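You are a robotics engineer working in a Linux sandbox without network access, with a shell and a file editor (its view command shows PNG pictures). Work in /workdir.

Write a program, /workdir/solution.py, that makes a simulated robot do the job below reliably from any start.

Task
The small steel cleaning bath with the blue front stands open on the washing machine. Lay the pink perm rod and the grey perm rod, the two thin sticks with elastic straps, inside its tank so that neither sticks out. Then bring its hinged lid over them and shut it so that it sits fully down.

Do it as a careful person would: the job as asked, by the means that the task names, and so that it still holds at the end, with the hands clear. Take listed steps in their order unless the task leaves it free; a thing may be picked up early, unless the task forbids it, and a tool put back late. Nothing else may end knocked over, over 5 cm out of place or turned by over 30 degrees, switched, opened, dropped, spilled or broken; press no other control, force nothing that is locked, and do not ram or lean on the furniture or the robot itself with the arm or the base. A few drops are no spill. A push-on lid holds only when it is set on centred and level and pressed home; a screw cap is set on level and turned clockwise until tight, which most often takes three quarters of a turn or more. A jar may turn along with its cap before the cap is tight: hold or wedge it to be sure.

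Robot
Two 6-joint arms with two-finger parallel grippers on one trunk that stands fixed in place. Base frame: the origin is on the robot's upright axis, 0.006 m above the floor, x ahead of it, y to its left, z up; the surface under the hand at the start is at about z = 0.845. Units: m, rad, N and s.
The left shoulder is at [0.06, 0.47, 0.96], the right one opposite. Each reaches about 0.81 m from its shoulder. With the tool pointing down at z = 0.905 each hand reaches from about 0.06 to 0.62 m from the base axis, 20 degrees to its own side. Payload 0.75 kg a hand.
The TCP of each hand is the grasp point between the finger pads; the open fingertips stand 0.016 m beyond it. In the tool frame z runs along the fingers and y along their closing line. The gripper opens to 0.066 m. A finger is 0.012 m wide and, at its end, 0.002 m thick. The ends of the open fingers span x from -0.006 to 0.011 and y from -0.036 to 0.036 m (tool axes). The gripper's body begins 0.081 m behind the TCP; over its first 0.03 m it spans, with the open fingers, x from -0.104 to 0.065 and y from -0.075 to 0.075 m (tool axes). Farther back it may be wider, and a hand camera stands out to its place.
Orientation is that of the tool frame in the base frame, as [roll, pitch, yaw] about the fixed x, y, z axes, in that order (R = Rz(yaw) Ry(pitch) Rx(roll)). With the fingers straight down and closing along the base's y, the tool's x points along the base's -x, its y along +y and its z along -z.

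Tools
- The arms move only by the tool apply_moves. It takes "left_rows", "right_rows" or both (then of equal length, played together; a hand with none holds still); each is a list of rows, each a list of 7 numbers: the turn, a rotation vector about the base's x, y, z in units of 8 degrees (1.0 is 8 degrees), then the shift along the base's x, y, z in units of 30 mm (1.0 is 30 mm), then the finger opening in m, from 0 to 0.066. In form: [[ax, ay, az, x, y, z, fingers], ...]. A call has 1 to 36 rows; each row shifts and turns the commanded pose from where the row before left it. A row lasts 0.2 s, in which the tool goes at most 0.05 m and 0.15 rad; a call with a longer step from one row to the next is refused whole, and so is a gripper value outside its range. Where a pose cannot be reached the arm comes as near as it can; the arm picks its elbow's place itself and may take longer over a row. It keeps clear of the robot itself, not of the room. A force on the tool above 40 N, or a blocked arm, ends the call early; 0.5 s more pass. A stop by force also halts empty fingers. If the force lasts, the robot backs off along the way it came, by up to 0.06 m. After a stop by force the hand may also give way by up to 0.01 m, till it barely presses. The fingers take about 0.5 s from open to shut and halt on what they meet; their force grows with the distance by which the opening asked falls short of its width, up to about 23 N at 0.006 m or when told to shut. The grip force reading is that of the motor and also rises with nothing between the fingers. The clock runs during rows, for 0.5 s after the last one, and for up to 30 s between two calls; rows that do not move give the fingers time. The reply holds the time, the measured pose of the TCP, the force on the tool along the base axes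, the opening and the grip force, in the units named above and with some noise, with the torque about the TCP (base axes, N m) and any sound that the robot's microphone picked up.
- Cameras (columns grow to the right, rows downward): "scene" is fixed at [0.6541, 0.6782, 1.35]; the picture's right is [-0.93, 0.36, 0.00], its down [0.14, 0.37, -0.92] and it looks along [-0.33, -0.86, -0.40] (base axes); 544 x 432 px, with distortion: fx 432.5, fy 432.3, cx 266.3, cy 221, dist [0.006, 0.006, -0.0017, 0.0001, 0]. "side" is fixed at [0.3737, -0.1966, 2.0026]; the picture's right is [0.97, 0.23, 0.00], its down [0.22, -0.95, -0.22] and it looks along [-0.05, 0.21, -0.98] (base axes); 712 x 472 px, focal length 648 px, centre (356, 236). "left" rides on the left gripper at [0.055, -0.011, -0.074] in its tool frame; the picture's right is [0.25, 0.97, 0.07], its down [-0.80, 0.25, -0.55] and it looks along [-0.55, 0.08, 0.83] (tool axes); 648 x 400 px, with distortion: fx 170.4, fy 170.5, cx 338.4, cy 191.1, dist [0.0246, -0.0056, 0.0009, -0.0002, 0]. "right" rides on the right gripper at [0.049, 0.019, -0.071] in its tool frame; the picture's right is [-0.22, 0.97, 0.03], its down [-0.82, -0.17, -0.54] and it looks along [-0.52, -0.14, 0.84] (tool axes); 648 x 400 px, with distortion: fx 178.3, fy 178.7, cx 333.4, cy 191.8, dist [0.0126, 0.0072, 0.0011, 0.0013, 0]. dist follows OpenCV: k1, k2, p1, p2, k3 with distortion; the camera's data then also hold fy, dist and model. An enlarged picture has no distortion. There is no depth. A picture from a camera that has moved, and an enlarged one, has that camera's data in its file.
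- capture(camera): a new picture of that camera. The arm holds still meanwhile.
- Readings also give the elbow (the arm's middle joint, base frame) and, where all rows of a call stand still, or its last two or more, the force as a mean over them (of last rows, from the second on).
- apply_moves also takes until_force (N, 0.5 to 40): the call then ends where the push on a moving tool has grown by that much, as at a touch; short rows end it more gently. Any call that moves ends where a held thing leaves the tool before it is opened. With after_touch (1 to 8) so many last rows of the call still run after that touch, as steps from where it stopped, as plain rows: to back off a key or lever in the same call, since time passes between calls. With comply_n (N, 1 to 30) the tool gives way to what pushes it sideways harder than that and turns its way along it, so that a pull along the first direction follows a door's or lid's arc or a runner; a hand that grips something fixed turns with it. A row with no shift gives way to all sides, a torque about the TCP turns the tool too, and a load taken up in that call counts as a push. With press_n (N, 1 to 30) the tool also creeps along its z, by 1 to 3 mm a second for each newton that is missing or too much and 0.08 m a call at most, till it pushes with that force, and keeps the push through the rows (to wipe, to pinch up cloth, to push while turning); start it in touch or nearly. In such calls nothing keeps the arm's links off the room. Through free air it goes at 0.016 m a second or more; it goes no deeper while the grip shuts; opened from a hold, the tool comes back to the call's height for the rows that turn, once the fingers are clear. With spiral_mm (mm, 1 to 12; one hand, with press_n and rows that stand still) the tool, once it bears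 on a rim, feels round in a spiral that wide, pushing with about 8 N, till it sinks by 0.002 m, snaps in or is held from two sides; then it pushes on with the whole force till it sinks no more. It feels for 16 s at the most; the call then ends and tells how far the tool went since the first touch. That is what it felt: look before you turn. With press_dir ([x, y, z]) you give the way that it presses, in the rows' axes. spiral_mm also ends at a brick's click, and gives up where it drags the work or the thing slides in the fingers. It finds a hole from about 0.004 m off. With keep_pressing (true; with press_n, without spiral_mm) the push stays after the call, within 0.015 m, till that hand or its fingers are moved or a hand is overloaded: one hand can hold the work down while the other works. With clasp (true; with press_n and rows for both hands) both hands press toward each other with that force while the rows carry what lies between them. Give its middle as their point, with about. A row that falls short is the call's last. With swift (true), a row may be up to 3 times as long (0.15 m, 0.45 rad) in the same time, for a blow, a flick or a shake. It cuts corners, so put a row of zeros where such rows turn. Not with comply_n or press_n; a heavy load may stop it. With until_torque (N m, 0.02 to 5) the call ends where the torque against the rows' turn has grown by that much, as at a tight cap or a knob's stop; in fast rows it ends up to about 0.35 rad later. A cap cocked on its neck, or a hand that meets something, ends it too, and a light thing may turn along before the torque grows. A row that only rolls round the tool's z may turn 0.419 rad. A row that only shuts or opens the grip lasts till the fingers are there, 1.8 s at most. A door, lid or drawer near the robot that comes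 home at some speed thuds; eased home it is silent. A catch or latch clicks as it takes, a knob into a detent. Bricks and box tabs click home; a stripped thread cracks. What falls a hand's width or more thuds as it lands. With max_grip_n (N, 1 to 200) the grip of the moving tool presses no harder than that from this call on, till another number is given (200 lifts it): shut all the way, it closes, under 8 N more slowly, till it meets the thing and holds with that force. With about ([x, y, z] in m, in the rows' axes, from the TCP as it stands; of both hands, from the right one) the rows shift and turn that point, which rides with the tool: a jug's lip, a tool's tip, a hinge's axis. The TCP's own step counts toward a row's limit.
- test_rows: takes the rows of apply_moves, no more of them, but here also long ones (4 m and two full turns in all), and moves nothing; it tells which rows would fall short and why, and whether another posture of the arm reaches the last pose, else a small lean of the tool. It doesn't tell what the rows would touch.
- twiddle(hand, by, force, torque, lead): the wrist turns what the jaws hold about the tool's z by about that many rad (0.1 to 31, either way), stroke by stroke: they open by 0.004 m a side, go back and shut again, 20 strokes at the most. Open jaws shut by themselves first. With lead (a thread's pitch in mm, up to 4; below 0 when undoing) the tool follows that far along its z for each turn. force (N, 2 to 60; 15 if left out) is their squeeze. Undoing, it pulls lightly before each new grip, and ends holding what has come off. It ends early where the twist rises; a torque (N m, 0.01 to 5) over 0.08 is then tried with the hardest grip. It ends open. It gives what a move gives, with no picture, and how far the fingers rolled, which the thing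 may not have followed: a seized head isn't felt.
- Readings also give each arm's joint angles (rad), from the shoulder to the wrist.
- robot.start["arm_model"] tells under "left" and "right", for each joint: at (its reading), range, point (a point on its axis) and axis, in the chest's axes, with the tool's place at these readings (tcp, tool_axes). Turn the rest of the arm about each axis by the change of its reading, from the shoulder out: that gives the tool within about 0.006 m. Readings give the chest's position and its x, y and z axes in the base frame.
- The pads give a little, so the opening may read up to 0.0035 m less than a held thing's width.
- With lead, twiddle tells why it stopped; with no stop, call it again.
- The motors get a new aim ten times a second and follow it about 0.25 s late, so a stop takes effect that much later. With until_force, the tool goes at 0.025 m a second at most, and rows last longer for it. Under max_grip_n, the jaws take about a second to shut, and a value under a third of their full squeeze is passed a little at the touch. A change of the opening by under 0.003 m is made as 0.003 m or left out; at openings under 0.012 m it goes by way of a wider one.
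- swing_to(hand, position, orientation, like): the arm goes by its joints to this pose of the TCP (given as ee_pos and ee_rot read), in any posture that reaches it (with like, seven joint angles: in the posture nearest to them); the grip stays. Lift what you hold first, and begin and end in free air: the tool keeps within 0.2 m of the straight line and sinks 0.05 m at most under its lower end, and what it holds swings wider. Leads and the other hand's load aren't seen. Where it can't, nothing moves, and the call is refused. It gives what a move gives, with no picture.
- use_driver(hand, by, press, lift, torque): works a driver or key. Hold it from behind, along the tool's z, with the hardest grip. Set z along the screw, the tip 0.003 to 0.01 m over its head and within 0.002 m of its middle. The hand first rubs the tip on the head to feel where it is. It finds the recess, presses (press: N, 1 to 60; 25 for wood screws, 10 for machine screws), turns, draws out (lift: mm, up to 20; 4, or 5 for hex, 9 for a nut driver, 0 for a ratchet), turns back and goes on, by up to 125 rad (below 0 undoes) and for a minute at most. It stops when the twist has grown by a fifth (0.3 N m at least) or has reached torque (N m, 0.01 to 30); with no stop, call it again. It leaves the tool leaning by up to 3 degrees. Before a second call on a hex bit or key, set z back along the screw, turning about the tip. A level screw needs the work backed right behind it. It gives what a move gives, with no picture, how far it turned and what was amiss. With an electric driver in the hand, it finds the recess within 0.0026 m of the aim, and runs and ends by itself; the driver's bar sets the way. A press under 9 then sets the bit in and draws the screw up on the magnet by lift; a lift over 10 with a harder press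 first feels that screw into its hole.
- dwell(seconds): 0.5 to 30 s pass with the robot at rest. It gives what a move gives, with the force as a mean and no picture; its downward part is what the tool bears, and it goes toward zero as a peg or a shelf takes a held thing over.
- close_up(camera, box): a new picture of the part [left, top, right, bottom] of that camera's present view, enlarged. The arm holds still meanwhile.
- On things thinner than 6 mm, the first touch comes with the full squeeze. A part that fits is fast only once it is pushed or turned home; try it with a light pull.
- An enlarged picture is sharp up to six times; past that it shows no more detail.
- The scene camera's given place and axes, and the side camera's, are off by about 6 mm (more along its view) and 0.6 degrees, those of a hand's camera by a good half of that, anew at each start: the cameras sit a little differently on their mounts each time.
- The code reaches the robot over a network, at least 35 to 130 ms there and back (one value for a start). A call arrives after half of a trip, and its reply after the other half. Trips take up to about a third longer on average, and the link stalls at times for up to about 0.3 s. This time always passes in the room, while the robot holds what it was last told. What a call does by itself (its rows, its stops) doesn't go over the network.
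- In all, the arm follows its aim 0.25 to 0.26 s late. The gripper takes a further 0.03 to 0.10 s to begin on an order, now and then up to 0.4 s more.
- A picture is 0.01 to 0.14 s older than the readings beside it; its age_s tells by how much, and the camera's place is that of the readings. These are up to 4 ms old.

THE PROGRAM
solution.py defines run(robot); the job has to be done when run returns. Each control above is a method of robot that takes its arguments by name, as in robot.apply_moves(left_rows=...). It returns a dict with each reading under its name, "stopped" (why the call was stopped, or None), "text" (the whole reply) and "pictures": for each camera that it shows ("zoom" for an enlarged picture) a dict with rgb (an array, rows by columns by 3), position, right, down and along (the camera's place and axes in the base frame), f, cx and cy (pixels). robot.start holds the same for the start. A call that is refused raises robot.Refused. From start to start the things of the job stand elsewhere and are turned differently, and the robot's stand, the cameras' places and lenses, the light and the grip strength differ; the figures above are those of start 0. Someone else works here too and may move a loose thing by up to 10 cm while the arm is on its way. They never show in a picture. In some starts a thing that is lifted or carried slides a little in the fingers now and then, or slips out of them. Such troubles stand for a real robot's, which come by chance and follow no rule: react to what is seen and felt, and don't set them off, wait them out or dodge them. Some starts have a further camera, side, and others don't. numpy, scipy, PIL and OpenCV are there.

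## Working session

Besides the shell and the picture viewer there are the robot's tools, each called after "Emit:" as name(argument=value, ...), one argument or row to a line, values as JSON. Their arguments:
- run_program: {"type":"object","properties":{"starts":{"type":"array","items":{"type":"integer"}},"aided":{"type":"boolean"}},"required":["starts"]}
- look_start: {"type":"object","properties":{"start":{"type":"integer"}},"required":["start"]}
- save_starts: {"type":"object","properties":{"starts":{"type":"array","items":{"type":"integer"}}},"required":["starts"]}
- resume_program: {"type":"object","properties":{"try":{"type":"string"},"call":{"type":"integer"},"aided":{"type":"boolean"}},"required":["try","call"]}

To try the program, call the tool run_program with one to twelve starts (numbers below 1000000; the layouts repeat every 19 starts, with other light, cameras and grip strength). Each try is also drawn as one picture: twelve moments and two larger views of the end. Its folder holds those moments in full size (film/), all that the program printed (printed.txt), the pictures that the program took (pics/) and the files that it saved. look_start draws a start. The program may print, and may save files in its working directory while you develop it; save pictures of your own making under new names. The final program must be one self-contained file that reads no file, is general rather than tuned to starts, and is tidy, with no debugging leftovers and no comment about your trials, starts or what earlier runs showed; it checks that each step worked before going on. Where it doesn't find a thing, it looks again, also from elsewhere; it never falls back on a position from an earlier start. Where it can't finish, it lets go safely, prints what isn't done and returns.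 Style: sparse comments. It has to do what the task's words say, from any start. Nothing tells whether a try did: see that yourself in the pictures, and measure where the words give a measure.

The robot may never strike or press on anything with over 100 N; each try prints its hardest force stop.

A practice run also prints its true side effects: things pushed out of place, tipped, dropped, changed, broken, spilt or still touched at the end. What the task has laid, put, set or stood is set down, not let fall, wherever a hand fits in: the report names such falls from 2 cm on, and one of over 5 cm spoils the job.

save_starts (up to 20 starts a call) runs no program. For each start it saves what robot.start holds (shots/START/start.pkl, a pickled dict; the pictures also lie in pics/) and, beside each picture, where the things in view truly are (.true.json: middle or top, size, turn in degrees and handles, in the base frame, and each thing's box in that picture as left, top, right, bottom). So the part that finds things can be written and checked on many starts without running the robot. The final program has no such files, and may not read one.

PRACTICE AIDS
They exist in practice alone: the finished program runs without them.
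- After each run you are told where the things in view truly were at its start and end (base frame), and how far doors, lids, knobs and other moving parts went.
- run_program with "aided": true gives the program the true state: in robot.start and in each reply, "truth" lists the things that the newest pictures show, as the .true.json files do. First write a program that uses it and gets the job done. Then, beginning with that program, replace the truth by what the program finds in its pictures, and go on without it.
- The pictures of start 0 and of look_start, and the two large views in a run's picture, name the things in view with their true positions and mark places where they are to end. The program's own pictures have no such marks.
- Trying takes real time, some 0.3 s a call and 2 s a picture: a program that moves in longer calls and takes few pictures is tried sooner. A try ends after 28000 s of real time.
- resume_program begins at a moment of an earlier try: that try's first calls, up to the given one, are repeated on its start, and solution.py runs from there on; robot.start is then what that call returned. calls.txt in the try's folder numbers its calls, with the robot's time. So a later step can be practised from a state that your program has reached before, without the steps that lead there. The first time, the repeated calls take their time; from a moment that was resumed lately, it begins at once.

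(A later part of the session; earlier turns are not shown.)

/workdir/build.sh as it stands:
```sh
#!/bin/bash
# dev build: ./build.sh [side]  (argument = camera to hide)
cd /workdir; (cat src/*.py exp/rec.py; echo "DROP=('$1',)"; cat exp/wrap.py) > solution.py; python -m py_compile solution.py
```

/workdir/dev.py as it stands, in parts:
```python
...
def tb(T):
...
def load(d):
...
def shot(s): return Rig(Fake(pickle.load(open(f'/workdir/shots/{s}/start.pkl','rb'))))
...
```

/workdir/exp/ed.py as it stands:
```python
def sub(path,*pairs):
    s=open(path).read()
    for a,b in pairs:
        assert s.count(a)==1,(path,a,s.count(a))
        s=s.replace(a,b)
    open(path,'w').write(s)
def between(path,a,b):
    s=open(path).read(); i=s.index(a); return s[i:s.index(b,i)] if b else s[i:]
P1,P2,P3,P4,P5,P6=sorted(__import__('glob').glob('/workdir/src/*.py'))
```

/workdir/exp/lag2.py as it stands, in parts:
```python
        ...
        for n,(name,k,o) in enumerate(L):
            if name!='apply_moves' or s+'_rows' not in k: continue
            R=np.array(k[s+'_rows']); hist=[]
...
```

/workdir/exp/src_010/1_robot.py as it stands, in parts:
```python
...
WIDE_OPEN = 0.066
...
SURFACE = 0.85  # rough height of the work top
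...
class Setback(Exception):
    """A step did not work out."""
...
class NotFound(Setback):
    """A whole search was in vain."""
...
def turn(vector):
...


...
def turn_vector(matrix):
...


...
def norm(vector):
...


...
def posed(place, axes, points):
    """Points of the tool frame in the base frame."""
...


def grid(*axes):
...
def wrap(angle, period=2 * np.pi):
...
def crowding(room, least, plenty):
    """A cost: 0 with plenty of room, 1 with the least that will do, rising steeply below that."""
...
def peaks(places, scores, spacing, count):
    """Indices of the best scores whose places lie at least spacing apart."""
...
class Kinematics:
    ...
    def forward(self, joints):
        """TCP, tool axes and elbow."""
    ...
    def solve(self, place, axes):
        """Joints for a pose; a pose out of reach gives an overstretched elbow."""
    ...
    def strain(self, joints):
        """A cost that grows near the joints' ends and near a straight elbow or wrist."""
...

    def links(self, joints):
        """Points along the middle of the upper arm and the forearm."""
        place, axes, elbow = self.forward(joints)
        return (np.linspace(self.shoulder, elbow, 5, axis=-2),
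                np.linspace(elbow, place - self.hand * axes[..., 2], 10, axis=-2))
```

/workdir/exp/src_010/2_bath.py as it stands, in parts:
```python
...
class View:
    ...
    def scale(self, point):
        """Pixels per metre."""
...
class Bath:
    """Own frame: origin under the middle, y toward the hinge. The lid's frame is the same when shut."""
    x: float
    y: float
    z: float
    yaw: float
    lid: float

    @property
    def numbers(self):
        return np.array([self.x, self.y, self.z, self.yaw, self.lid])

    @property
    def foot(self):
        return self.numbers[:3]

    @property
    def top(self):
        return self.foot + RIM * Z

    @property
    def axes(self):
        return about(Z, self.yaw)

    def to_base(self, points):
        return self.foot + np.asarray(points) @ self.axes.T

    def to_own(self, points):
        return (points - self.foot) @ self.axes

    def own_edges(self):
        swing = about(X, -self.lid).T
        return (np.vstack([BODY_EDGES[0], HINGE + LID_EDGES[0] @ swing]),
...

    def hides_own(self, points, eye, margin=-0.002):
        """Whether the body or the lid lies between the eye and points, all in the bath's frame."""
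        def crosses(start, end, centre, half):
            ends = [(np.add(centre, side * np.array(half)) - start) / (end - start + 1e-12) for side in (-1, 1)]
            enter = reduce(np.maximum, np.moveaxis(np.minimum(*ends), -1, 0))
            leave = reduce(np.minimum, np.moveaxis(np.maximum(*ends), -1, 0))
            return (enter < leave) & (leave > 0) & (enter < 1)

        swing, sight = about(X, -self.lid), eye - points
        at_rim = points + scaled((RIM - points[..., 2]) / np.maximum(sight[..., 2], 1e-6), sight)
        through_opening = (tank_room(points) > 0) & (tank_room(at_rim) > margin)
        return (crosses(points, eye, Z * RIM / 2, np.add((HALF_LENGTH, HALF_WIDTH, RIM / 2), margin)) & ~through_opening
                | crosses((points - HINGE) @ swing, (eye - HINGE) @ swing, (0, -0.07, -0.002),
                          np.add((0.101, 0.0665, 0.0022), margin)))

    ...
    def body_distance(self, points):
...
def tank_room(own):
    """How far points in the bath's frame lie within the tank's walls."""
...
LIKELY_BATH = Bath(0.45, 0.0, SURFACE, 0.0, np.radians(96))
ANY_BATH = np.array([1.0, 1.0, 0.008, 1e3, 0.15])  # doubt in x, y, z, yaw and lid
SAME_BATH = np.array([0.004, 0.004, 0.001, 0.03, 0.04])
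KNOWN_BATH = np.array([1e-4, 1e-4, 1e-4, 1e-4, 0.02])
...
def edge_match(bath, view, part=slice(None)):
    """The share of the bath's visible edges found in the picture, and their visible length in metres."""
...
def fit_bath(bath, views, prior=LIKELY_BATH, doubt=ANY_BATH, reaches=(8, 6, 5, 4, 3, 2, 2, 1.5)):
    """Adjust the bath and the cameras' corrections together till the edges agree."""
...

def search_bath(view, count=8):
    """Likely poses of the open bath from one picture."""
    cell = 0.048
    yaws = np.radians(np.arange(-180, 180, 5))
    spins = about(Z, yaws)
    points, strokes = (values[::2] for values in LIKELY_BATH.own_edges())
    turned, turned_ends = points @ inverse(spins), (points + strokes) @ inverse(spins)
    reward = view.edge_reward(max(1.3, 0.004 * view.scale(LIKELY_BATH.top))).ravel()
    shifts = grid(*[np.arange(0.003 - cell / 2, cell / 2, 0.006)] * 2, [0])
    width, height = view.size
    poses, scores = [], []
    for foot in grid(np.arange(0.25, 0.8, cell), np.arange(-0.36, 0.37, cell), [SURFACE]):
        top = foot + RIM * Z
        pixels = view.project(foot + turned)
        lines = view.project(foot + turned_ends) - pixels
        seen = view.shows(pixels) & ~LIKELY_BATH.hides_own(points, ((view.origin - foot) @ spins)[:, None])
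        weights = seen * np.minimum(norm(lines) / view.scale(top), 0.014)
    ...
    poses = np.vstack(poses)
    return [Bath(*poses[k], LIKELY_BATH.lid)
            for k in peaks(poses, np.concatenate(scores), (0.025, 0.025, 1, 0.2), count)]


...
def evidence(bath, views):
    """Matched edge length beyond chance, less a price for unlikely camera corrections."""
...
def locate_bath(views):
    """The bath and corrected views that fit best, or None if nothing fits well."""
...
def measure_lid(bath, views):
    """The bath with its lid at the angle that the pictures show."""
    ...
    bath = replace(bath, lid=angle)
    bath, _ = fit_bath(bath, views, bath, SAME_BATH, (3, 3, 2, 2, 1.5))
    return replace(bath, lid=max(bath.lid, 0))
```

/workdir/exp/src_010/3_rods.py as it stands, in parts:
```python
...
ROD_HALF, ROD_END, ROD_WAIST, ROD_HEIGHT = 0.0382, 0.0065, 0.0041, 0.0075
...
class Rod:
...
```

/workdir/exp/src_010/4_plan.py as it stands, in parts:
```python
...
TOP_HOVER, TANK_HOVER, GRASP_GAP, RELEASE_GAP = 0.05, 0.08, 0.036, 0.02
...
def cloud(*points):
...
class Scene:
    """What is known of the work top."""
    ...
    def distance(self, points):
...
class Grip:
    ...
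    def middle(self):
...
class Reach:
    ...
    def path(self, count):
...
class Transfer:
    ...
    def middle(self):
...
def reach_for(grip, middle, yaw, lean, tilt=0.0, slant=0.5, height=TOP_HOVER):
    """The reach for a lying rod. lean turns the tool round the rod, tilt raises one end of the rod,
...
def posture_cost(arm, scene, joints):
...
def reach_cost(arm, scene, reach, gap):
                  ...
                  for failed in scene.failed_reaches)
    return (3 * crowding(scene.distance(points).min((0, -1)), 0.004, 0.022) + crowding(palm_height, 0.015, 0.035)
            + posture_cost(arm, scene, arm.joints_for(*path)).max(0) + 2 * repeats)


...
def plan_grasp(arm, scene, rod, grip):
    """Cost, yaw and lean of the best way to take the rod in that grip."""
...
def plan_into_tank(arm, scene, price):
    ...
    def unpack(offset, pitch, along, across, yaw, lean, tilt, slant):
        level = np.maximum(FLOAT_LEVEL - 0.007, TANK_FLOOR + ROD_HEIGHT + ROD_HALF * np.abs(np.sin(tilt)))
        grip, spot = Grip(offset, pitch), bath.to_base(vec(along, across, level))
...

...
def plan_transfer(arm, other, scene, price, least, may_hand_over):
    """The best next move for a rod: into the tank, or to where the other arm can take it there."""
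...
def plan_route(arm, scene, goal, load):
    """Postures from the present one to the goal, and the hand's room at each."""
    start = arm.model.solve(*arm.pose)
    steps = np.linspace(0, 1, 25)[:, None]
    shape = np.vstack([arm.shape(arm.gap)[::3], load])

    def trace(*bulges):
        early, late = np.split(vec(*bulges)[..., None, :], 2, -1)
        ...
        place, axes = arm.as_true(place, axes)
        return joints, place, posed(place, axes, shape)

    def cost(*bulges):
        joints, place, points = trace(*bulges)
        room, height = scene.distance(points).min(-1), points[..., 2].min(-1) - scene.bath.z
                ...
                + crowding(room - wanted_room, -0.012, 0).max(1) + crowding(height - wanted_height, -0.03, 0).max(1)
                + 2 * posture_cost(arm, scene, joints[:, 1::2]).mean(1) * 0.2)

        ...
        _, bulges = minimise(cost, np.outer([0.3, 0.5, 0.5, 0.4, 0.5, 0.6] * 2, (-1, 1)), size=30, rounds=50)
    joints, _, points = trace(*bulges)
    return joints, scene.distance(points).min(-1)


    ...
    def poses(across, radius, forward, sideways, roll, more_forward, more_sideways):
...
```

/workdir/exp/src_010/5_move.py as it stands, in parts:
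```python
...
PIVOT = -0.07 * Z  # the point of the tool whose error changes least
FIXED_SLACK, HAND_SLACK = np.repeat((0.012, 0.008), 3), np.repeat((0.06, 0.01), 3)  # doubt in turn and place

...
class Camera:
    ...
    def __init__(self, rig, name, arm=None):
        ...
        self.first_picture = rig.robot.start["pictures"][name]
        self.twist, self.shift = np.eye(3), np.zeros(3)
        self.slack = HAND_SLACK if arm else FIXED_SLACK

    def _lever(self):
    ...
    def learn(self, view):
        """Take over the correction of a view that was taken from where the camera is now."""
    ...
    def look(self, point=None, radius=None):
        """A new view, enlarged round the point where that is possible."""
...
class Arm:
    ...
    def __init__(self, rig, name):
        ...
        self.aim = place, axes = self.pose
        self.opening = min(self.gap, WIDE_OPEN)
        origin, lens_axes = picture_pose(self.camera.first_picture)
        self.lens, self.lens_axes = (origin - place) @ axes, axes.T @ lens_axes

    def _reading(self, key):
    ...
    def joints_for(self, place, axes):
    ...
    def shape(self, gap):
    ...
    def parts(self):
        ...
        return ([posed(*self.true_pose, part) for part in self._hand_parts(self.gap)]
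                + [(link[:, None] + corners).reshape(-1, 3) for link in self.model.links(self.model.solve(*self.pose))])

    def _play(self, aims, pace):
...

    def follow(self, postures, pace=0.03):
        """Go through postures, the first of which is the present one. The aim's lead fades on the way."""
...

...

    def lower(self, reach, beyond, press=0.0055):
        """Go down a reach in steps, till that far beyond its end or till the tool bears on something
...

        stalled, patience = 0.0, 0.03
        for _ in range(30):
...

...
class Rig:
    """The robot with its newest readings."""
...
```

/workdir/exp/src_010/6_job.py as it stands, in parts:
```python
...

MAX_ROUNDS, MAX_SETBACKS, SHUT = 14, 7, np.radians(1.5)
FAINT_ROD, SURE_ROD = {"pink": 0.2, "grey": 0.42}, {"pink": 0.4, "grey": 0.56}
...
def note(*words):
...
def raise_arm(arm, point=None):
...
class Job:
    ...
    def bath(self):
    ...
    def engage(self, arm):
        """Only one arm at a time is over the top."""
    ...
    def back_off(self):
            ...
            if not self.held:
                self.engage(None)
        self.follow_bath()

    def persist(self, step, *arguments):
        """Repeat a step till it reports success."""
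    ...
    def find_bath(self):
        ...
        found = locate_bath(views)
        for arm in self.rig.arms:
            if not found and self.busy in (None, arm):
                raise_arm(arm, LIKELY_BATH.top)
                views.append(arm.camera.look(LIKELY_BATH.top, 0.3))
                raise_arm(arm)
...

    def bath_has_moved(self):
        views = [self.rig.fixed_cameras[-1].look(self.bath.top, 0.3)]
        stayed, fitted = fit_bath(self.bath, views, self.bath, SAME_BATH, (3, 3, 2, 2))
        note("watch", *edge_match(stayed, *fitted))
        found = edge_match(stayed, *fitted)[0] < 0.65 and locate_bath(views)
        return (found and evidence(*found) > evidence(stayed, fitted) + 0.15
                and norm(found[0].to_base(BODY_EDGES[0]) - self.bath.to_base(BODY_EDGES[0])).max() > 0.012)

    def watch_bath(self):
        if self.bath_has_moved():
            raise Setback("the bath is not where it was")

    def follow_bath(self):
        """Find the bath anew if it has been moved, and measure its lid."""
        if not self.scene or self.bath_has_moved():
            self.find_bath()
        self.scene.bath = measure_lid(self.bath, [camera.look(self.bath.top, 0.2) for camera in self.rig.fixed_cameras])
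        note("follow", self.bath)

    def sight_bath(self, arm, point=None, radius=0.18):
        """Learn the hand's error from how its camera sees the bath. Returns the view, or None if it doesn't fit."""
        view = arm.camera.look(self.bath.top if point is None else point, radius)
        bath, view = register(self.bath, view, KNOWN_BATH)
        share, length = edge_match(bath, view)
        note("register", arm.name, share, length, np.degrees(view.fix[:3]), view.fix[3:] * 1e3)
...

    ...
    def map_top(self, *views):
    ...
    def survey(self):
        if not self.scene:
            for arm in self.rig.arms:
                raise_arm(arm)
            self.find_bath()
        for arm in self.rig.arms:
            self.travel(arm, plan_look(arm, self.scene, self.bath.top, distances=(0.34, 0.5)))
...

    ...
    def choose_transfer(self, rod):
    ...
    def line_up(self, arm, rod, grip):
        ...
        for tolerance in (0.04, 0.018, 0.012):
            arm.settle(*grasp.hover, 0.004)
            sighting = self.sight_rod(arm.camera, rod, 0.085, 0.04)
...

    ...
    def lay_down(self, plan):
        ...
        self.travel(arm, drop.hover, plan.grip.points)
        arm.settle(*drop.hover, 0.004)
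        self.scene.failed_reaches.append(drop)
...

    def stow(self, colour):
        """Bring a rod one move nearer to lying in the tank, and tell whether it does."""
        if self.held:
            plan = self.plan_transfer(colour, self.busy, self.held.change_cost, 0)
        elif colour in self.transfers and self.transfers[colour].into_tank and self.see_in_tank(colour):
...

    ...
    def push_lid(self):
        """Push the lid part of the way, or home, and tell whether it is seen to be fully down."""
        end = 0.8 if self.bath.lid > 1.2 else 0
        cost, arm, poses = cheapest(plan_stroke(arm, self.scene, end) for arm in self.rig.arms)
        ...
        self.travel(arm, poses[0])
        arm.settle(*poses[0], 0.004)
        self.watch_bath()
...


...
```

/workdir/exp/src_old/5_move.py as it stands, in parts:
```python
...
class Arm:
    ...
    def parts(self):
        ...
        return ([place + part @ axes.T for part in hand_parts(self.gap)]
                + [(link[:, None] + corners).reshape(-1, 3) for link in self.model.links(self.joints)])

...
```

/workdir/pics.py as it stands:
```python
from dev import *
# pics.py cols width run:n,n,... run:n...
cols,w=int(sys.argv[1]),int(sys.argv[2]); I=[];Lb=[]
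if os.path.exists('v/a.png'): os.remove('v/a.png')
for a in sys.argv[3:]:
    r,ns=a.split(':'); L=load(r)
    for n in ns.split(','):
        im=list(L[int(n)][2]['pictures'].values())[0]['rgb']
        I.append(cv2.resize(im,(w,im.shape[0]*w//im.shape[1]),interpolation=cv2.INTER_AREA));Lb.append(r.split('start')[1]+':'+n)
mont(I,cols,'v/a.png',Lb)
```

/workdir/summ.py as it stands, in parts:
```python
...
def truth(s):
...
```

```bash
cd /workdir && cat > /tmp/e.py <<'E'
exec(open('/workdir/exp/ed.py').read())
sub(P1,('''    def links(self, joints):''','''    def dragged(self, joints, senses):
        """The pose to aim at, so that joints that move in these senses get there against their friction."""
        span = self.upper * np.sin(joints[1] + self.kink) + self.fore * np.sin(joints[1] + joints[2])
        return self.forward(joints + [0.0025 * senses[0], 0.037 * span * (senses[1] - 1), 0.004 * senses[2], 0, 0, 0])[:2]

    def links(self, joints):'''))
sub(P5,('''        self.opening = min(self.gap, WIDE_OPEN)
''','''        self.opening = min(self.gap, WIDE_OPEN)
        self.senses = np.zeros(6)  # in which the joints moved last
        self.leads = [np.zeros((2, 3))]
'''),
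('''    @property
    def gap(self):''','''    @property
    def joints(self):
        return self.model.solve(*self.pose)

    @property
    def lead(self):
        """The shift and the turn by which the aim is ahead of the tool, beyond what friction takes."""
        place, axes = self.model.dragged(self.joints, self.senses)
        return np.array([self.aim[0] - place, turn_vector(self.aim[1] @ axes.T)])

    @property
    def push(self):
        """The lead beyond its usual one, as when the tool presses on something."""
        return self.lead - np.median(self.leads, 0)

    @property
    def gap(self):'''),
('self.model.links(self.model.solve(*self.pose))','self.model.links(self.joints)'),
(between(P5,'    def follow(','    def lower('),'''    def follow(self, postures, pace=0.03, push=0.0):
        """Go through postures, taking up the joints' friction before each step."""
        shift, twist = np.median(self.leads, 0) + push
        aims = []
        for joints, onward in itertools.pairwise([self.joints, *postures, postures[-1], postures[-1]]):
            self.senses = np.clip(self.senses + (onward - joints) / 0.003, -1, 1)
            place, axes = self.model.dragged(joints, self.senses)
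            aims.append((place + shift, turn(twist) @ axes))
        self._play(aims, pace)
        self.leads.append(self.lead)

    def steer(self, place, axes, pace=0.015):
        """Go to a pose nearby and make up for the present lag, but only gently to the side."""
        self.follow([self.joints_for(place, axes)], pace, np.clip(self.push, -MAX_PUSH, MAX_PUSH))

    def settle(self, place, axes, tolerance=0.004):
        for _ in range(4):
            if norm(self.push[0]) > 0.016:
                raise Setback(f"something is in the way of the {self.name} hand")
            now_place, now_axes = self.true_pose
            if norm(place - now_place) < tolerance and norm(turn_vector(axes @ now_axes.T)) < 10 * tolerance:
                return
            self.steer(place, axes)

'''),
('stalled, patience = 0.0, 0.03','stalled, patience = 0.0, 0.02'),
('FIXED_SLACK, HAND','MAX_PUSH = np.array([[0.008, 0.008, 0.025], [0.05, 0.05, 0.05]])\nFIXED_SLACK, HAND'))
sub(P4,('start = arm.model.solve(*arm.pose)','start = arm.joints'))
sub(P6,('arm.model.solve(*arm.pose)','arm.joints'))
E
python /tmp/e.py
cat > t_plan.py <<'E'
from dev import *
import dev
def scene(s):
    T=truth(s); B=tb(T); G=grid(np.arange(.15,.8,.008),np.arange(-.4,.4,.008),[B.z+ROD_HEIGHT])
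    w=[t for t in T if t['name']=='washer program dial']
    off=((G-w[0]['pivot'])@w[0]['axis']<0) if w else G[:,0]<.3
    sc=Scene(B); sc.unfit=cloud(G[off|(B.body_distance(G+.1*Z)<.0)|(tank_room(B.to_own(G))>0)])
    return T,B,sc
def room(sc,P):
    d=sc.distance(posed(*P.drop.path(4),P.arm.shape(RELEASE_GAP))).min(-1)*1e3
    return f'{d.min():.0f}/{d[-1]:.0f}'
def free(s):
    T,B,sc=scene(s); out=f'{s} bath {B.x:.2f} {B.y:.2f} {np.degrees(B.yaw):.0f} lid {np.degrees(B.lid):.0f}'; t=time.time()
    for a in shot(s).arms:
        P=plan_into_tank(a,sc,lambda g:g.cost)
        out+=f' | {a.name[0]} {P.cost:.1f} o{P.grip.offset*1e3:.0f} p{np.degrees(P.grip.pitch):.0f} room {room(sc,P)} z{(P.middle[2]-B.z)*1e3:.0f} tilt{np.degrees(np.arcsin((P.drop.axes@P.grip.direction)[2])):.0f} rod{(B.body_distance(posed(*P.drop.path(6),P.grip.points)).min()-ROD_END)*1e3:.0f} str{a.model.strain(a.joints_for(*P.drop.path(2))).max():.1f}'
    return out+f' {time.time()-t:.0f}s'
def one(s):
    T,B,sc=scene(s); out=f'{s}'; t=time.time()
    J=Job(shot(s).robot); J.scene=sc
    for r in sorted([t for t in T if t['name']=='perm rod'],key=lambda t:t['centre'][1]):
        rod=Rod('p',np.array(r['centre']),np.radians(r['yaw']))
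        try: P=J.choose_transfer(rod)
        except Setback as e: out+=f' | {e}'; continue
        c,y,l=plan_grasp(P.arm,sc,rod,P.grip); g=reach_for(P.grip,rod.middle,y,l); d=sc.distance(posed(*g.path(2),P.arm.shape(GRASP_GAP))).min(-1)*1e3
        out+=f' | {P.arm.name[0]} {P.cost:.1f} o{P.grip.offset*1e3:.0f} p{np.degrees(P.grip.pitch):.0f} grasp {c:.1f} lean{np.degrees(l):.0f} {d[0]:.0f}/{d[1]:.0f} drop {room(sc,P)}'+('' if P.into_tank else f' RELAY {P.drop.place[:2].round(2)}')
    return out+f' {time.time()-t:.0f}s'
if __name__=='__main__':
    from multiprocessing import Pool
    for o in Pool(2).imap(globals()[sys.argv[1]],sys.argv[2:] or [s for s in range(19) if s!=17]): print(o)
E
export OMP_NUM_THREADS=1 OPENBLAS_NUM_THREADS=1; python t_plan.py free
```

```text
0 bath 0.37 0.01 73 lid 98 | l 1.9 o7 p19 room 13/24 z85 tilt9 rod15 str0.2 | r 0.6 o-1 p12 room 17/30 z85 tilt2 rod14 str0.0 10s
1 bath 0.39 0.02 -83 lid 94 | l 0.6 o-3 p-5 room 14/30 z85 tilt-3 rod21 str0.0 | r 0.8 o3 p4 room 14/45 z85 tilt3 rod20 str0.0 10s
2 bath 0.43 0.13 76 lid 100 | l 1.7 o1 p10 room 15/28 z85 tilt8 rod17 str0.0 | r 3.9 o11 p44 room 5/7 z85 tilt4 rod20 str0.5 9s
3 bath 0.52 0.04 14 lid 92 | l 3.6 o2 p41 room 6/6 z85 tilt-3 rod19 str0.5 | r 3.2 o-3 p-30 room 6/28 z85 tilt0 rod19 str0.4 9s
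4 bath 0.54 0.03 -120 lid 100 | l 2.2 o12 p10 room 11/49 z85 tilt8 rod20 str0.6 | r 3.4 o-13 p34 room 6/36 z85 tilt-8 rod16 str0.3 10s
5 bath 0.35 0.01 -91 lid 96 | l 0.6 o-2 p-2 room 14/32 z85 tilt-2 rod22 str0.0 | r 0.6 o-1 p2 room 14/37 z85 tilt2 rod20 str0.0 10s
6 bath 0.39 0.02 -133 lid 100 | l 0.4 o0 p-1 room 16/34 z85 tilt1 rod23 str0.0 | r 0.9 o0 p15 room 16/33 z85 tilt2 rod13 str0.0 10s
7 bath 0.49 0.04 -99 lid 93 | l 0.9 o4 p5 room 13/46 z85 tilt4 rod20 str0.0 | r 2.7 o-0 p28 room 7/30 z85 tilt0 rod20 str0.2 10s
8 bath 0.52 0.04 -119 lid 100 | l 1.4 o5 p5 room 14/48 z85 tilt5 rod20 str0.4 | r 3.2 o0 p28 room 6/30 z85 tilt-1 rod27 str0.4 10s
9 bath 0.55 0.05 -67 lid 100 | l 1.6 o5 p25 room 11/46 z85 tilt5 rod28 str0.2 | r 6.1 o-27 p20 room 9/55 z89 tilt-32 rod9 str0.8 10s
10 bath 0.46 0.00 3 lid 93 | l 2.8 o0 p36 room 6/6 z85 tilt-7 rod19 str0.0 | r 1.1 o4 p8 room 13/41 z85 tilt3 rod21 str0.1 10s
11 bath 0.51 -0.07 -139 lid 100 | l 6.0 o-26 p19 room 9/55 z89 tilt-31 rod9 str0.9 | r 0.9 o1 p15 room 16/35 z85 tilt2 rod12 str0.0 10s
12 bath 0.39 0.09 -96 lid 93 | l 0.7 o-1 p-2 room 13/20 z85 tilt-2 rod23 str0.0 | r 1.9 o-13 p23 room 11/28 z85 tilt-4 rod15 str0.2 7s
13 bath 0.46 0.02 8 lid 97 | l 3.0 o9 p41 room 6/7 z85 tilt-0 rod18 str0.0 | r 1.1 o-5 p-15 room 13/45 z85 tilt-3 rod20 str0.1 8s
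14 bath 0.41 -0.04 26 lid 100 | l 13.6 o-11 p30 room 1/1 z85 tilt-23 rod17 str1.0 | r 0.4 o-1 p-6 room 15/33 z85 tilt-0 rod20 str0.0 6s
15 bath 0.43 0.11 97 lid 100 | l 0.6 o-5 p13 room 17/31 z85 tilt1 rod15 str0.0 | r 4.4 o12 p42 room 5/5 z85 tilt3 rod22 str0.7 6s
16 bath 0.46 0.13 -149 lid 92 | l 0.8 o1 p3 room 13/19 z85 tilt2 rod23 str0.0 | r 4.5 o-0 p41 room 5/5 z85 tilt-5 rod28 str0.9 6s
18 bath 0.37 0.09 14 lid 97 | l 2.6 o17 p13 room 14/24 z85 tilt16 rod13 str0.0 | r 1.3 o-5 p-17 room 13/47 z85 tilt-3 rod20 str0.2 7s
```

```bash
cd /workdir && ls runs/010_start4 runs/010_start4/film; grep -h "in tank" runs/*/log.txt | head -20; python - <<'E'
from summ import *
for s in (0,3,500001):
    for t in truth(s):
        if 'bath' in t['name'] and 'cord' not in t['name'] or 'goal' in t['name']: print(s,{k:v for k,v in t.items() if k!='box'})
    f=glob.glob(f'shots/{s}/pics/*.true.json')[0]; print({k:v for k,v in json.load(open(f)).items() if k!='things'})
E
python pics.py 2 600 010_start4:53,71,138,157
```

```text
runs/010_start4:
calls.txt
dump.pkl
film
film.png
log.txt
pics
printed.txt
rec.pkl
solution.py

runs/010_start4/film:
00_0s.png
01_26s.png
02_49s.png
03_87s.png
04_109s.png
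05_130s.png
06_175s.png
07_210s.png
08_268s.png
09_341s.png
10_390s.png
11_468s.png
 72 194s in tank (<pink [0.375 0.022 0.915] 20 h42.6 m0.78>)
 67 186s in tank (<pink [ 0.352 -0.001  0.916] -2 h41.5 m0.82>)
137 362s in tank (<grey [0.355 0.039 0.916] -1 h41.5 m0.59>)
174 525s in tank (<pink [ 0.391 -0.029  0.946] 26 h37.4 m0.91> <pink [ 0.374 -0.037  0.946] 26 h38.0 m0.30>)
248 753s in tank (<grey [ 0.458 -0.025  0.946] 94 h38.0 m0.23>)
250 764s in tank ()
252 774s in tank ()
255 793s in tank ()
257 803s in tank ()
318 1102s in tank ()
322 1128s in tank ()
325 1148s in tank ()
328 1165s in tank ()
389 1481s in tank ()
392 1501s in tank ()
395 1524s in tank ()
398 1546s in tank ()
460 1874s in tank ()
463 1894s in tank ()
467 1918s in tank (<grey [ 0.405 -0.013  0.946] 3 h41.3 m0.28>)
0 {'name': 'ultrasonic bath', 'centre': [0.374, 0.015, 0.906], 'size': [0.2, 0.132, 0.122], 'yaw': 73.0, 'tilt': 0, 'foot_top_z': [0.844, 0.967]}
0 {'name': 'ultrasonic bath lid', 'centre': [0.303, 0.036, 1.042], 'handles': [[0.274, 0.045, 1.074]], 'moves': 'turns', 'axis': [-0.29, -0.96, 0.0], 'pivot': [0.311, 0.034, 0.972], 'now': 97.7, 'shut_open': [0.0, 100.0]}
0 {'name': 'ultrasonic bath plug', 'centre': [0.371, 0.147, 0.864], 'size': [0.028, 0.036, 0.038], 'yaw': -96.0, 'tilt': 4, 'foot_top_z': [0.843, 0.884]}
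0 {'name': 'ultrasonic bath timer', 'centre': [0.461, 0.041, 0.899], 'handles': [[0.467, 0.039, 0.899]], 'moves': 'turns', 'axis': [-0.96, 0.29, 0.0], 'pivot': [0.453, 0.044, 0.899], 'now': 0.0, 'shut_open': [0.0, 240.0]}
{'time_s': 0.0}
3 {'name': 'ultrasonic bath', 'centre': [0.517, 0.036, 0.914], 'size': [0.2, 0.132, 0.122], 'yaw': 14.0, 'tilt': 0, 'foot_top_z': [0.853, 0.975]}
3 {'name': 'ultrasonic bath lid', 'centre': [0.5, 0.101, 1.051], 'handles': [[0.493, 0.128, 1.086]], 'moves': 'turns', 'axis': [-0.97, -0.25, 0.0], 'pivot': [0.501, 0.1, 0.981], 'now': 92.5, 'shut_open': [0.0, 100.0]}
{'time_s': 0.0}
500001 {'name': 'ultrasonic bath', 'centre': [0.456, 0.126, 0.904], 'size': [0.2, 0.132, 0.122], 'yaw': -149.0, 'tilt': 0, 'foot_top_z': [0.843, 0.966]}
500001 {'name': 'ultrasonic bath lid', 'centre': [0.49, 0.068, 1.041], 'handles': [[0.504, 0.044, 1.076]], 'moves': 'turns', 'axis': [0.86, 0.51, 0.0], 'pivot': [0.489, 0.069, 0.971], 'now': 92.3, 'shut_open': [0.0, 100.0]}
500001 {'name': 'ultrasonic bath timer', 'centre': [0.374, 0.166, 0.898], 'handles': [[0.371, 0.171, 0.898]], 'moves': 'turns', 'axis': [0.51, -0.86, 0.0], 'pivot': [0.378, 0.158, 0.898], 'now': 0.0, 'shut_open': [0.0, 240.0]}
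{'time_s': 0.0}
```

View /workdir/v/a.png

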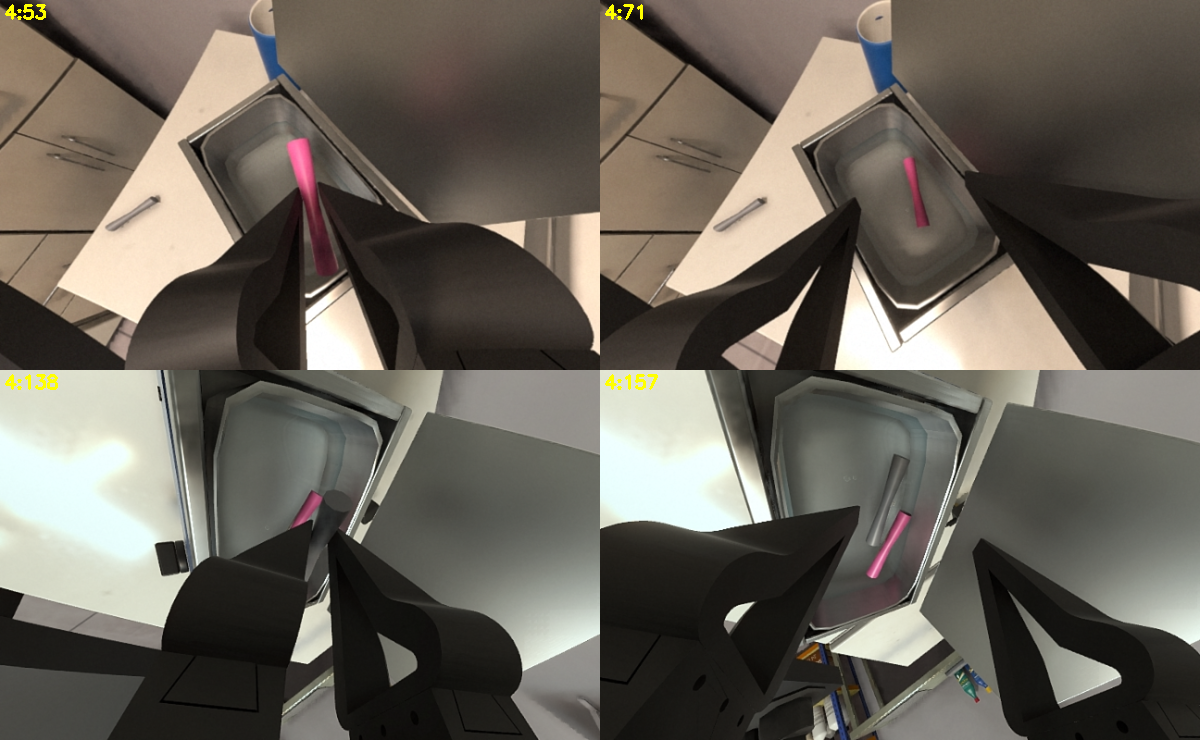

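```bash
cd /workdir && cat > /tmp/e.py <<'E'
exec(open('/workdir/exp/ed.py').read())
sub(P4,('FLOAT_LEVEL - 0.007','FLOAT_LEVEL + 0.004'),
('''    return (3 * crowding(scene.distance(points).min((0, -1)), 0.004, 0.022) + crowding(palm_height, 0.015, 0.035)
''','''    room = scene.distance(points).min(-1)
    return (3 * crowding(room.min(0), 0.008, 0.026) + 2 * crowding(room[-1], 0.016, 0.04) + crowding(palm_height, 0.015, 0.035)
'''),
('''    shape = np.vstack([arm.shape(arm.gap)[::3], load])

    def trace(*bulges):''','''
    def trace(bulges, stride):'''),
('return joints, place, posed(place, axes, shape)','return joints, place, posed(place, axes, np.vstack([arm.shape(arm.gap)[::stride], load]))'),
('joints, place, points = trace(*bulges)','joints, place, points = trace(bulges, 3)'),
('joints, _, points = trace(*bulges)','joints, _, points = trace(bulges, 1)'),
('2 * posture_cost(arm, scene, joints[:, 1::2]).mean(1) * 0.2','0.4 * posture_cost(arm, scene, joints[:, 1::2]).mean(1)'))
sub(P2,('''def search_bath(view, count=8):
    """Likely poses of the open bath from one picture."""''','''def search_bath(view, like=LIKELY_BATH):
    """Likely poses, from one picture, of a bath at the same height and with its lid as far open."""'''),
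('for values in LIKELY_BATH.own_edges()','for values in like.own_edges()'),
('0.004 * view.scale(LIKELY_BATH.top)','0.004 * view.scale(like.top)'),
('cell), [SURFACE])','cell), [like.z])'),
('~LIKELY_BATH.hides_own','~like.hides_own'),
('''    return [Bath(*poses[k], LIKELY_BATH.lid)
            for k in peaks(poses, np.concatenate(scores), (0.025, 0.025, 1, 0.2), count)]''','''    return [Bath(*poses[k], like.lid) for k in peaks(poses, np.concatenate(scores), (0.025, 0.025, 1, 0.2), 8)]'''),
('''    return replace(bath, lid=max(bath.lid, 0))
''','''    return replace(bath, lid=max(bath.lid, 0))


def track_bath(bath, views):
    """The bath that fits best if it has been shifted, or its lid swung, before cameras whose poses are known."""
    def refit(guess):
        return fit_bath(guess, views, guess, SHIFTED_BATH)

    guesses = [bath] + [replace(guess, yaw=bath.yaw + wrap(guess.yaw - bath.yaw, np.pi))
                        for view in views for guess in search_bath(view, bath)]
    fits = sorted(map(refit, guesses), key=lambda fit: -evidence(*fit))
    return max((refit(measure_lid(*fit)) for fit in fits[:3]), key=lambda fit: evidence(*fit))
'''),
('SAME_BATH = ','SHIFTED_BATH = np.array([0.05, 0.05, 1e-4, 0.3, 0.1])\nSAME_BATH = '),
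('SAME_BATH = np.array([0.004, 0.004, 0.001,','SAME_BATH = np.array([0.004, 0.004, 3e-4,'))
sub(P6,(between(P6,'    def bath_has_moved','    def sight_bath'),'''    def bath_has_moved(self):
        views = [self.rig.fixed_cameras[-1].look(self.bath.top, 0.3)]
        stayed, fitted = fit_bath(self.bath, views, self.bath, SAME_BATH, (3, 3, 2, 2))
        note("watch", *edge_match(stayed, *fitted))
        if edge_match(stayed, *fitted)[0] > 0.65:
            return False
        found, refitted = track_bath(self.bath, views)
        note("track", found, evidence(found, refitted), evidence(stayed, fitted))
        return evidence(found, refitted) > max(evidence(stayed, fitted), 0) + 0.15 and found.shift_from(self.bath) > 0.008

    def watch_bath(self):
        if self.bath_has_moved():
            raise Setback("the bath is not where it was")

    def follow_bath(self):
        """Find the bath anew if it has been moved, and measure its lid."""
        if self.bath_has_moved():
            views = [camera.look() for camera in self.rig.fixed_cameras]
            self.scene, self.overviews = Scene(track_bath(self.bath, views)[0]), {}
            self.map_top(*views)
        self.scene.bath = measure_lid(self.bath, [camera.look(self.bath.top, 0.2) for camera in self.rig.fixed_cameras])
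        note("follow", self.bath)

'''),
('''                self.engage(None)
        self.follow_bath()
''','''                self.engage(None)
        if self.scene:
            self.follow_bath()
'''),
('''        if not self.scene:
            for arm in self.rig.arms:
                raise_arm(arm)
            self.find_bath()
''','''        for arm in self.rig.arms:
            raise_arm(arm)
        self.find_bath()
'''),
('arm.settle(*grasp.hover, 0.004)','arm.settle(*grasp.hover)'),('arm.settle(*drop.hover, 0.004)','arm.settle(*drop.hover)'),('arm.settle(*poses[0], 0.004)','arm.settle(*poses[0])'),
('''        if self.held:
            plan = self.plan_transfer(''','''        if self.bath.lid < OPEN:
            raise NotFound("there is no way into the tank past its lid")
        if self.held:
            plan = self.plan_transfer('''),
('MAX_ROUNDS, MAX_SETBACKS, SHUT = 14, 7, np.radians(1.5)','MAX_ROUNDS, MAX_SETBACKS = 14, 7\nSHUT, HALF_OPEN, OPEN = np.radians([1.5, 46, 69])'),
('end = 0.8 if self.bath.lid > 1.2 else 0','end = HALF_OPEN if self.bath.lid > OPEN else 0'))
sub(P2,('''    def hides_own(''','''    def shift_from(self, other):
        return norm(self.to_base(self.own_edges()[0]) - other.to_base(other.own_edges()[0])).max()

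    def hides_own('''))
E
python /tmp/e.py; export OMP_NUM_THREADS=1 OPENBLAS_NUM_THREADS=1; python t_plan.py free; python t_plan.py one
```

```text
0 bath 0.37 0.01 73 lid 98 | l 1.6 o-4 p22 room 17/37 z96 tilt0 rod16 str0.3 | r 0.6 o-3 p15 room 21/37 z96 tilt0 rod15 str0.0 10s
1 bath 0.39 0.02 -83 lid 94 | l 1.0 o-3 p-3 room 16/48 z96 tilt-2 rod20 str0.0 | r 1.0 o-7 p21 room 21/37 z96 tilt2 rod12 str0.0 10s
2 bath 0.43 0.13 76 lid 100 | l 1.3 o-3 p7 room 19/36 z96 tilt-1 rod16 str0.1 | r 6.1 o-12 p-39 room 9/31 z96 tilt-27 rod13 str0.7 10s
3 bath 0.52 0.04 14 lid 92 | l 6.6 o19 p32 room 8/31 z96 tilt31 rod13 str0.6 | r 3.0 o-21 p22 room 15/46 z96 tilt-17 rod14 str0.4 11s
4 bath 0.54 0.03 -120 lid 100 | l 2.0 o1 p8 room 13/56 z96 tilt0 rod20 str0.3 | r 3.6 o-12 p20 room 11/39 z96 tilt-11 rod20 str0.7 11s
5 bath 0.35 0.01 -91 lid 96 | l 0.9 o4 p4 room 17/39 z96 tilt3 rod23 str0.0 | r 0.9 o-3 p-7 room 17/42 z96 tilt-4 rod20 str0.0 11s
6 bath 0.39 0.02 -133 lid 100 | l 0.5 o-2 p-2 room 19/44 z96 tilt-2 rod26 str0.0 | r 0.9 o-2 p19 room 19/40 z96 tilt1 rod13 str0.0 11s
7 bath 0.49 0.04 -99 lid 93 | l 1.2 o-2 p-8 room 15/43 z96 tilt-1 rod20 str0.0 | r 2.2 o-6 p29 room 16/38 z96 tilt2 rod12 str0.4 10s
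8 bath 0.52 0.04 -119 lid 100 | l 1.4 o2 p15 room 16/56 z96 tilt-0 rod23 str0.2 | r 2.8 o-9 p26 room 14/41 z96 tilt-5 rod18 str0.7 11s
9 bath 0.55 0.05 -67 lid 100 | l 1.3 o-1 p17 room 16/54 z96 tilt-2 rod21 str0.1 | r 5.8 o-27 p31 room 10/55 z96 tilt-21 rod10 str0.7 11s
10 bath 0.46 0.00 3 lid 93 | l 5.1 o4 p-6 room 8/29 z96 tilt8 rod15 str0.9 | r 1.1 o-9 p26 room 20/39 z96 tilt3 rod12 str0.0 10s
11 bath 0.51 -0.07 -139 lid 100 | l 6.2 o-24 p27 room 10/61 z96 tilt-25 rod8 str0.8 | r 0.9 o-3 p19 room 20/40 z96 tilt1 rod13 str0.0 11s
12 bath 0.39 0.09 -96 lid 93 | l 1.0 o-1 p-2 room 16/39 z96 tilt-2 rod23 str0.0 | r 1.6 o-4 p28 room 17/38 z96 tilt4 rod13 str0.1 6s
13 bath 0.46 0.02 8 lid 97 | l 5.3 o4 p-21 room 8/31 z96 tilt-3 rod16 str1.0 | r 1.1 o-1 p-15 room 16/51 z96 tilt2 rod20 str0.0 9s
14 bath 0.41 -0.04 26 lid 100 | l 22.7 o4 p51 room -3/17 z96 tilt-4 rod12 str0.7 | r 0.5 o-3 p15 room 21/37 z96 tilt0 rod15 str0.0 7s
15 bath 0.43 0.11 97 lid 100 | l 0.5 o-3 p14 room 21/37 z96 tilt0 rod15 str0.0 | r 7.8 o26 p32 room 11/18 z96 tilt30 rod14 str1.0 7s
16 bath 0.46 0.13 -149 lid 92 | l 1.1 o-1 p-2 room 15/39 z96 tilt-2 rod22 str0.0 | r 9.3 o1 p49 room 6/28 z96 tilt-0 rod17 str0.8 7s
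18 bath 0.37 0.09 14 lid 97 | l 2.1 o-12 p-9 room 18/39 z96 tilt-14 rod18 str0.5 | r 1.1 o-0 p-18 room 16/52 z96 tilt1 rod20 str0.0 7s
0 | r 1.0 o-3 p18 grasp 0.5 lean14 90/92 drop 21/37 | l 1.6 o-0 p24 grasp 0.1 lean0 28/40 drop 16/38 11s
1 | r 1.3 o9 p6 grasp 0.3 lean7 35/36 drop 16/41 | l 0.9 o-0 p-3 grasp 0.0 lean0 104/103 drop 16/40 11s
2 | r 4.0 o-0 p-14 grasp 0.0 lean0 109/132 drop 26/55 RELAY [ 0.36 -0.06] | l 2.3 o11 p30 grasp 0.4 lean-7 27/38 drop 19/35 30s
3 | r 3.0 o-19 p22 grasp 0.4 lean0 168/174 drop 15/45 | l 4.5 o9 p30 grasp 0.3 lean0 27/36 drop 41/55 RELAY [ 0.37 -0.09] 25s
4 | r 3.8 o0 p30 grasp 0.2 lean0 26/38 drop 10/38 | l 2.0 o-0 p8 grasp 0.0 lean0 42/55 drop 13/56 12s
5 | r 0.9 o-1 p-7 grasp 0.0 lean0 147/146 drop 16/40 | l 1.5 o-9 p-12 grasp 0.6 lean-14 72/64 drop 18/40 12s
6 | r 0.9 o-0 p18 grasp 0.1 lean0 66/65 drop 19/40 | l 0.5 o0 p4 grasp 0.0 lean0 81/84 drop 19/42 12s
7 | r 2.4 o-9 p18 grasp 0.2 lean0 119/128 drop 16/39 | l 1.2 o0 p-8 grasp 0.0 lean0 56/57 drop 15/43 23s
8 | r 3.2 o-9 p24 grasp 0.6 lean14 85/90 drop 13/40 | l 1.5 o-1 p-18 grasp 0.1 lean0 30/75 drop 16/56 11s
9 | r 2.4 o-0 p0 grasp 0.0 lean0 134/136 drop 64/79 RELAY [ 0.35 -0.03] | l 1.3 o-0 p17 grasp 0.1 lean0 36/37 drop 16/54 24s
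10 | r 1.4 o-9 p30 grasp 0.4 lean-7 58/72 drop 20/41 | l 4.4 o-9 p-29 grasp 0.8 lean14 86/92 drop 26/35 RELAY [ 0.34 -0.17] 24s
11 | r 1.0 o-0 p18 grasp 0.2 lean7 38/42 drop 19/40 | l 2.0 o-0 p-1 grasp 0.0 lean0 191/202 drop 38/56 RELAY [0.36 0.05] 17s
12 | r 1.6 o-9 p25 grasp 0.2 lean0 119/129 drop 17/37 | l 1.2 o-9 p24 grasp 0.3 lean-7 34/41 drop 20/36 17s
13 | r 1.2 o1 p-19 grasp 0.1 lean0 34/80 drop 16/51 | l 3.7 o-8 p-30 grasp 0.3 lean0 46/50 drop 27/37 RELAY [ 0.34 -0.16] 28s
14 | r 0.6 o-3 p15 grasp 0.1 lean0 58/67 drop 21/37 | l 5.2 o0 p17 grasp 0.1 lean0 86/78 drop 52/54 RELAY [0.34 0.1 ] 20s
15 | r 3.2 o0 p11 grasp 0.0 lean0 108/113 drop 45/47 RELAY [ 0.34 -0.08] | l 0.6 o-3 p18 grasp 0.1 lean0 37/51 drop 20/37 19s
16 | r 2.9 o-1 p-24 grasp 0.6 lean14 71/64 drop 36/41 RELAY [ 0.32 -0.01] | l 1.1 o0 p2 grasp 0.0 lean0 56/76 drop 15/39 16s
18 | r 1.2 o0 p-18 grasp 0.1 lean0 56/58 drop 16/50 | l 2.4 o-19 p-18 grasp 0.4 lean0 36/39 drop 19/38 11s
```

```bash
cd /workdir && cat > /tmp/e.py <<'E'
exec(open('/workdir/exp/ed.py').read())
sub(P5,('''        self.twist, self.shift = np.eye(3), np.zeros(3)
        self.slack = HAND_SLACK if arm else FIXED_SLACK
''','''        self.forget()

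    def forget(self):
        self.twist, self.shift = np.eye(3), np.zeros(3)
        self.slack = HAND_SLACK if self.arm else FIXED_SLACK
'''))
sub(P6,('''        views = [camera.look() for camera in self.rig.fixed_cameras]
        found = locate_bath(views)
        for arm in self.rig.arms:
            if not found and self.busy in (None, arm):
''','''        for camera in self.rig.fixed_cameras + [arm.camera for arm in self.rig.arms]:
            camera.forget()
        views = [camera.look() for camera in self.rig.fixed_cameras]
        found = locate_bath(views)
        for arm in self.rig.arms:
            if self.scene or not found:  # in doubt, the hands look too
'''),
('''            raise_arm(arm)
        self.find_bath()
''','''            raise_arm(arm)
        self.busy = None
        self.find_bath()
'''))
E
python /tmp/e.py; cat > exp/e_track.py <<'E'
import sys; sys.path.insert(0,'/workdir')
from dev import *
L=load('010_start3')
class F:
    start=L[0][2]
    def capture(s,camera): return s.cur
f=F(); rig=Rig(f); cams={c.name:c for c in rig.fixed_cameras}
def view(n):
    for k in range(n): 
        if L[k][0]=='apply_moves': rig.readings.update(L[k][2])
    name=L[n][1]['camera']; f.cur={'pictures':{name:list(L[n][2]['pictures'].values())[0]}}; return cams[name].look()
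b,vs=locate_bath([view(3),view(4)])
for v in vs: v.camera.learn(v)
print(b)
for ns in ([42],[53],[54,55],[66],[73],[74,75]):
    t=time.time(); r,v=track_bath(b,[view(n) for n in ns]); print(ns,r.foot,np.degrees([r.yaw,r.lid]),evidence(r,v),[edge_match(r,x) for x in v],time.time()-t)
E
python exp/e_track.py; grep -i "bath" runs/010_start3/printed.txt | head -3
```

```text
Bath(x=np.float64(0.5237724982687774), y=np.float64(0.019412748634629787), z=np.float64(0.8533776055981785), yaw=np.float64(0.24812777503856753), lid=np.float64(1.6378166520764865))
[42] [0.524 0.02  0.853] [14.44  92.676] 0.562497379126254 [(np.float64(0.6381427570682888), np.float64(2.3631361656763747))] 1.813206672668457
[53] [0.535 0.05  0.853] [-1.542 70.644] 0.2596312830779607 [(np.float64(0.5060998848487769), np.float64(2.4524162014333637))] 1.766272783279419
[54, 55] [0.534 0.048 0.853] [-1.556 72.51 ] 1.1627999170668817 [(np.float64(0.6072695030582967), np.float64(2.7714169388077075)), (np.float64(0.6425378544204579), np.float64(2.4340144165560655))] 3.536341905593872
[66] [0.692 0.371 0.853] [-9.331 16.576] 0.3199309069542652 [(np.float64(0.5390254297453978), np.float64(2.302738867151311))] 1.701134443283081
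[73] [0.695 0.37  0.853] [-9.354 16.538] 0.33225972018217836 [(np.float64(0.5426557008848579), np.float64(2.3309988538393256))] 1.7241458892822266
[74, 75] [ 0.233 -0.034  0.853] [94.569 40.539] 0.26232750735599314 [(np.float64(0.4744766067610445), np.float64(0.8093638206004496)), (np.float64(0.5453558951764569), np.float64(1.4419476386799484))] 3.9039478302001953
Setback: the left hand does not see the bath where it should be
Setback: the bath is not to be seen
Setback: the left hand does not see the bath where it should be
```

```bash
cd /workdir && cat > /tmp/e.py <<'E'
exec(open('/workdir/exp/ed.py').read())
sub(P2,('''def search_bath(view, like=LIKELY_BATH):
    """Likely poses, from one picture, of a bath at the same height and with its lid as far open."""''','''def search_bath(view, like=LIKELY_BATH, reach=0.5):
    """Likely poses, from one picture, of a bath like that one and within reach of it."""'''),
('''    for foot in grid(np.arange(0.25, 0.8, cell), np.arange(-0.36, 0.37, cell), [like.z]):
''','''    feet = grid(np.arange(0.25, 0.8, cell), np.arange(-0.36, 0.37, cell), [like.z])
    for foot in feet[norm(feet - like.foot) < reach]:
'''),
('''for view in views for guess in search_bath(view, bath)]''','''for view in views for lid in (bath.lid, 0) for guess in search_bath(view, replace(bath, lid=lid), 0.14)]'''))
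E
python /tmp/e.py; python exp/e_track.py; ./build.sh
```

```text
Bath(x=np.float64(0.5237724982687774), y=np.float64(0.019412748634629787), z=np.float64(0.8533776055981785), yaw=np.float64(0.24812777503856753), lid=np.float64(1.6378166520764865))
[42] [0.524 0.02  0.853] [14.44  92.676] 0.562497379126254 [(np.float64(0.6381427570682888), np.float64(2.3631361656763747))] 0.8599832057952881
[53] [0.535 0.046 0.853] [-1.38  72.917] 0.648301828895667 [(np.float64(0.6655158913810705), np.float64(2.4446229358869584))] 0.8925647735595703
[54, 55] [0.534 0.048 0.853] [-1.556 72.539] 1.162154180547084 [(np.float64(0.6070865573680486), np.float64(2.771308374682149)), (np.float64(0.6425355596802516), np.float64(2.4339318110908343))] 2.115217447280884
[66] [0.536 0.046 0.853] [-1.294  0.416] 0.24771381890865374 [(np.float64(0.6158452438446419), np.float64(1.1480590708732845))] 0.9080514907836914
[73] [0.535 0.045 0.853] [-1.133 -5.237] 0.07613094693500318 [(np.float64(0.44431474051236125), np.float64(1.7211286582947536))] 0.9078865051269531
[74, 75] [0.535 0.047 0.853] [-1.022 -4.108] 0.6753876937640638 [(np.float64(0.5736321740470287), np.float64(2.5352010295856617)), (np.float64(0.5446507251024795), np.float64(1.6630712213517949))] 2.5142784118652344
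```

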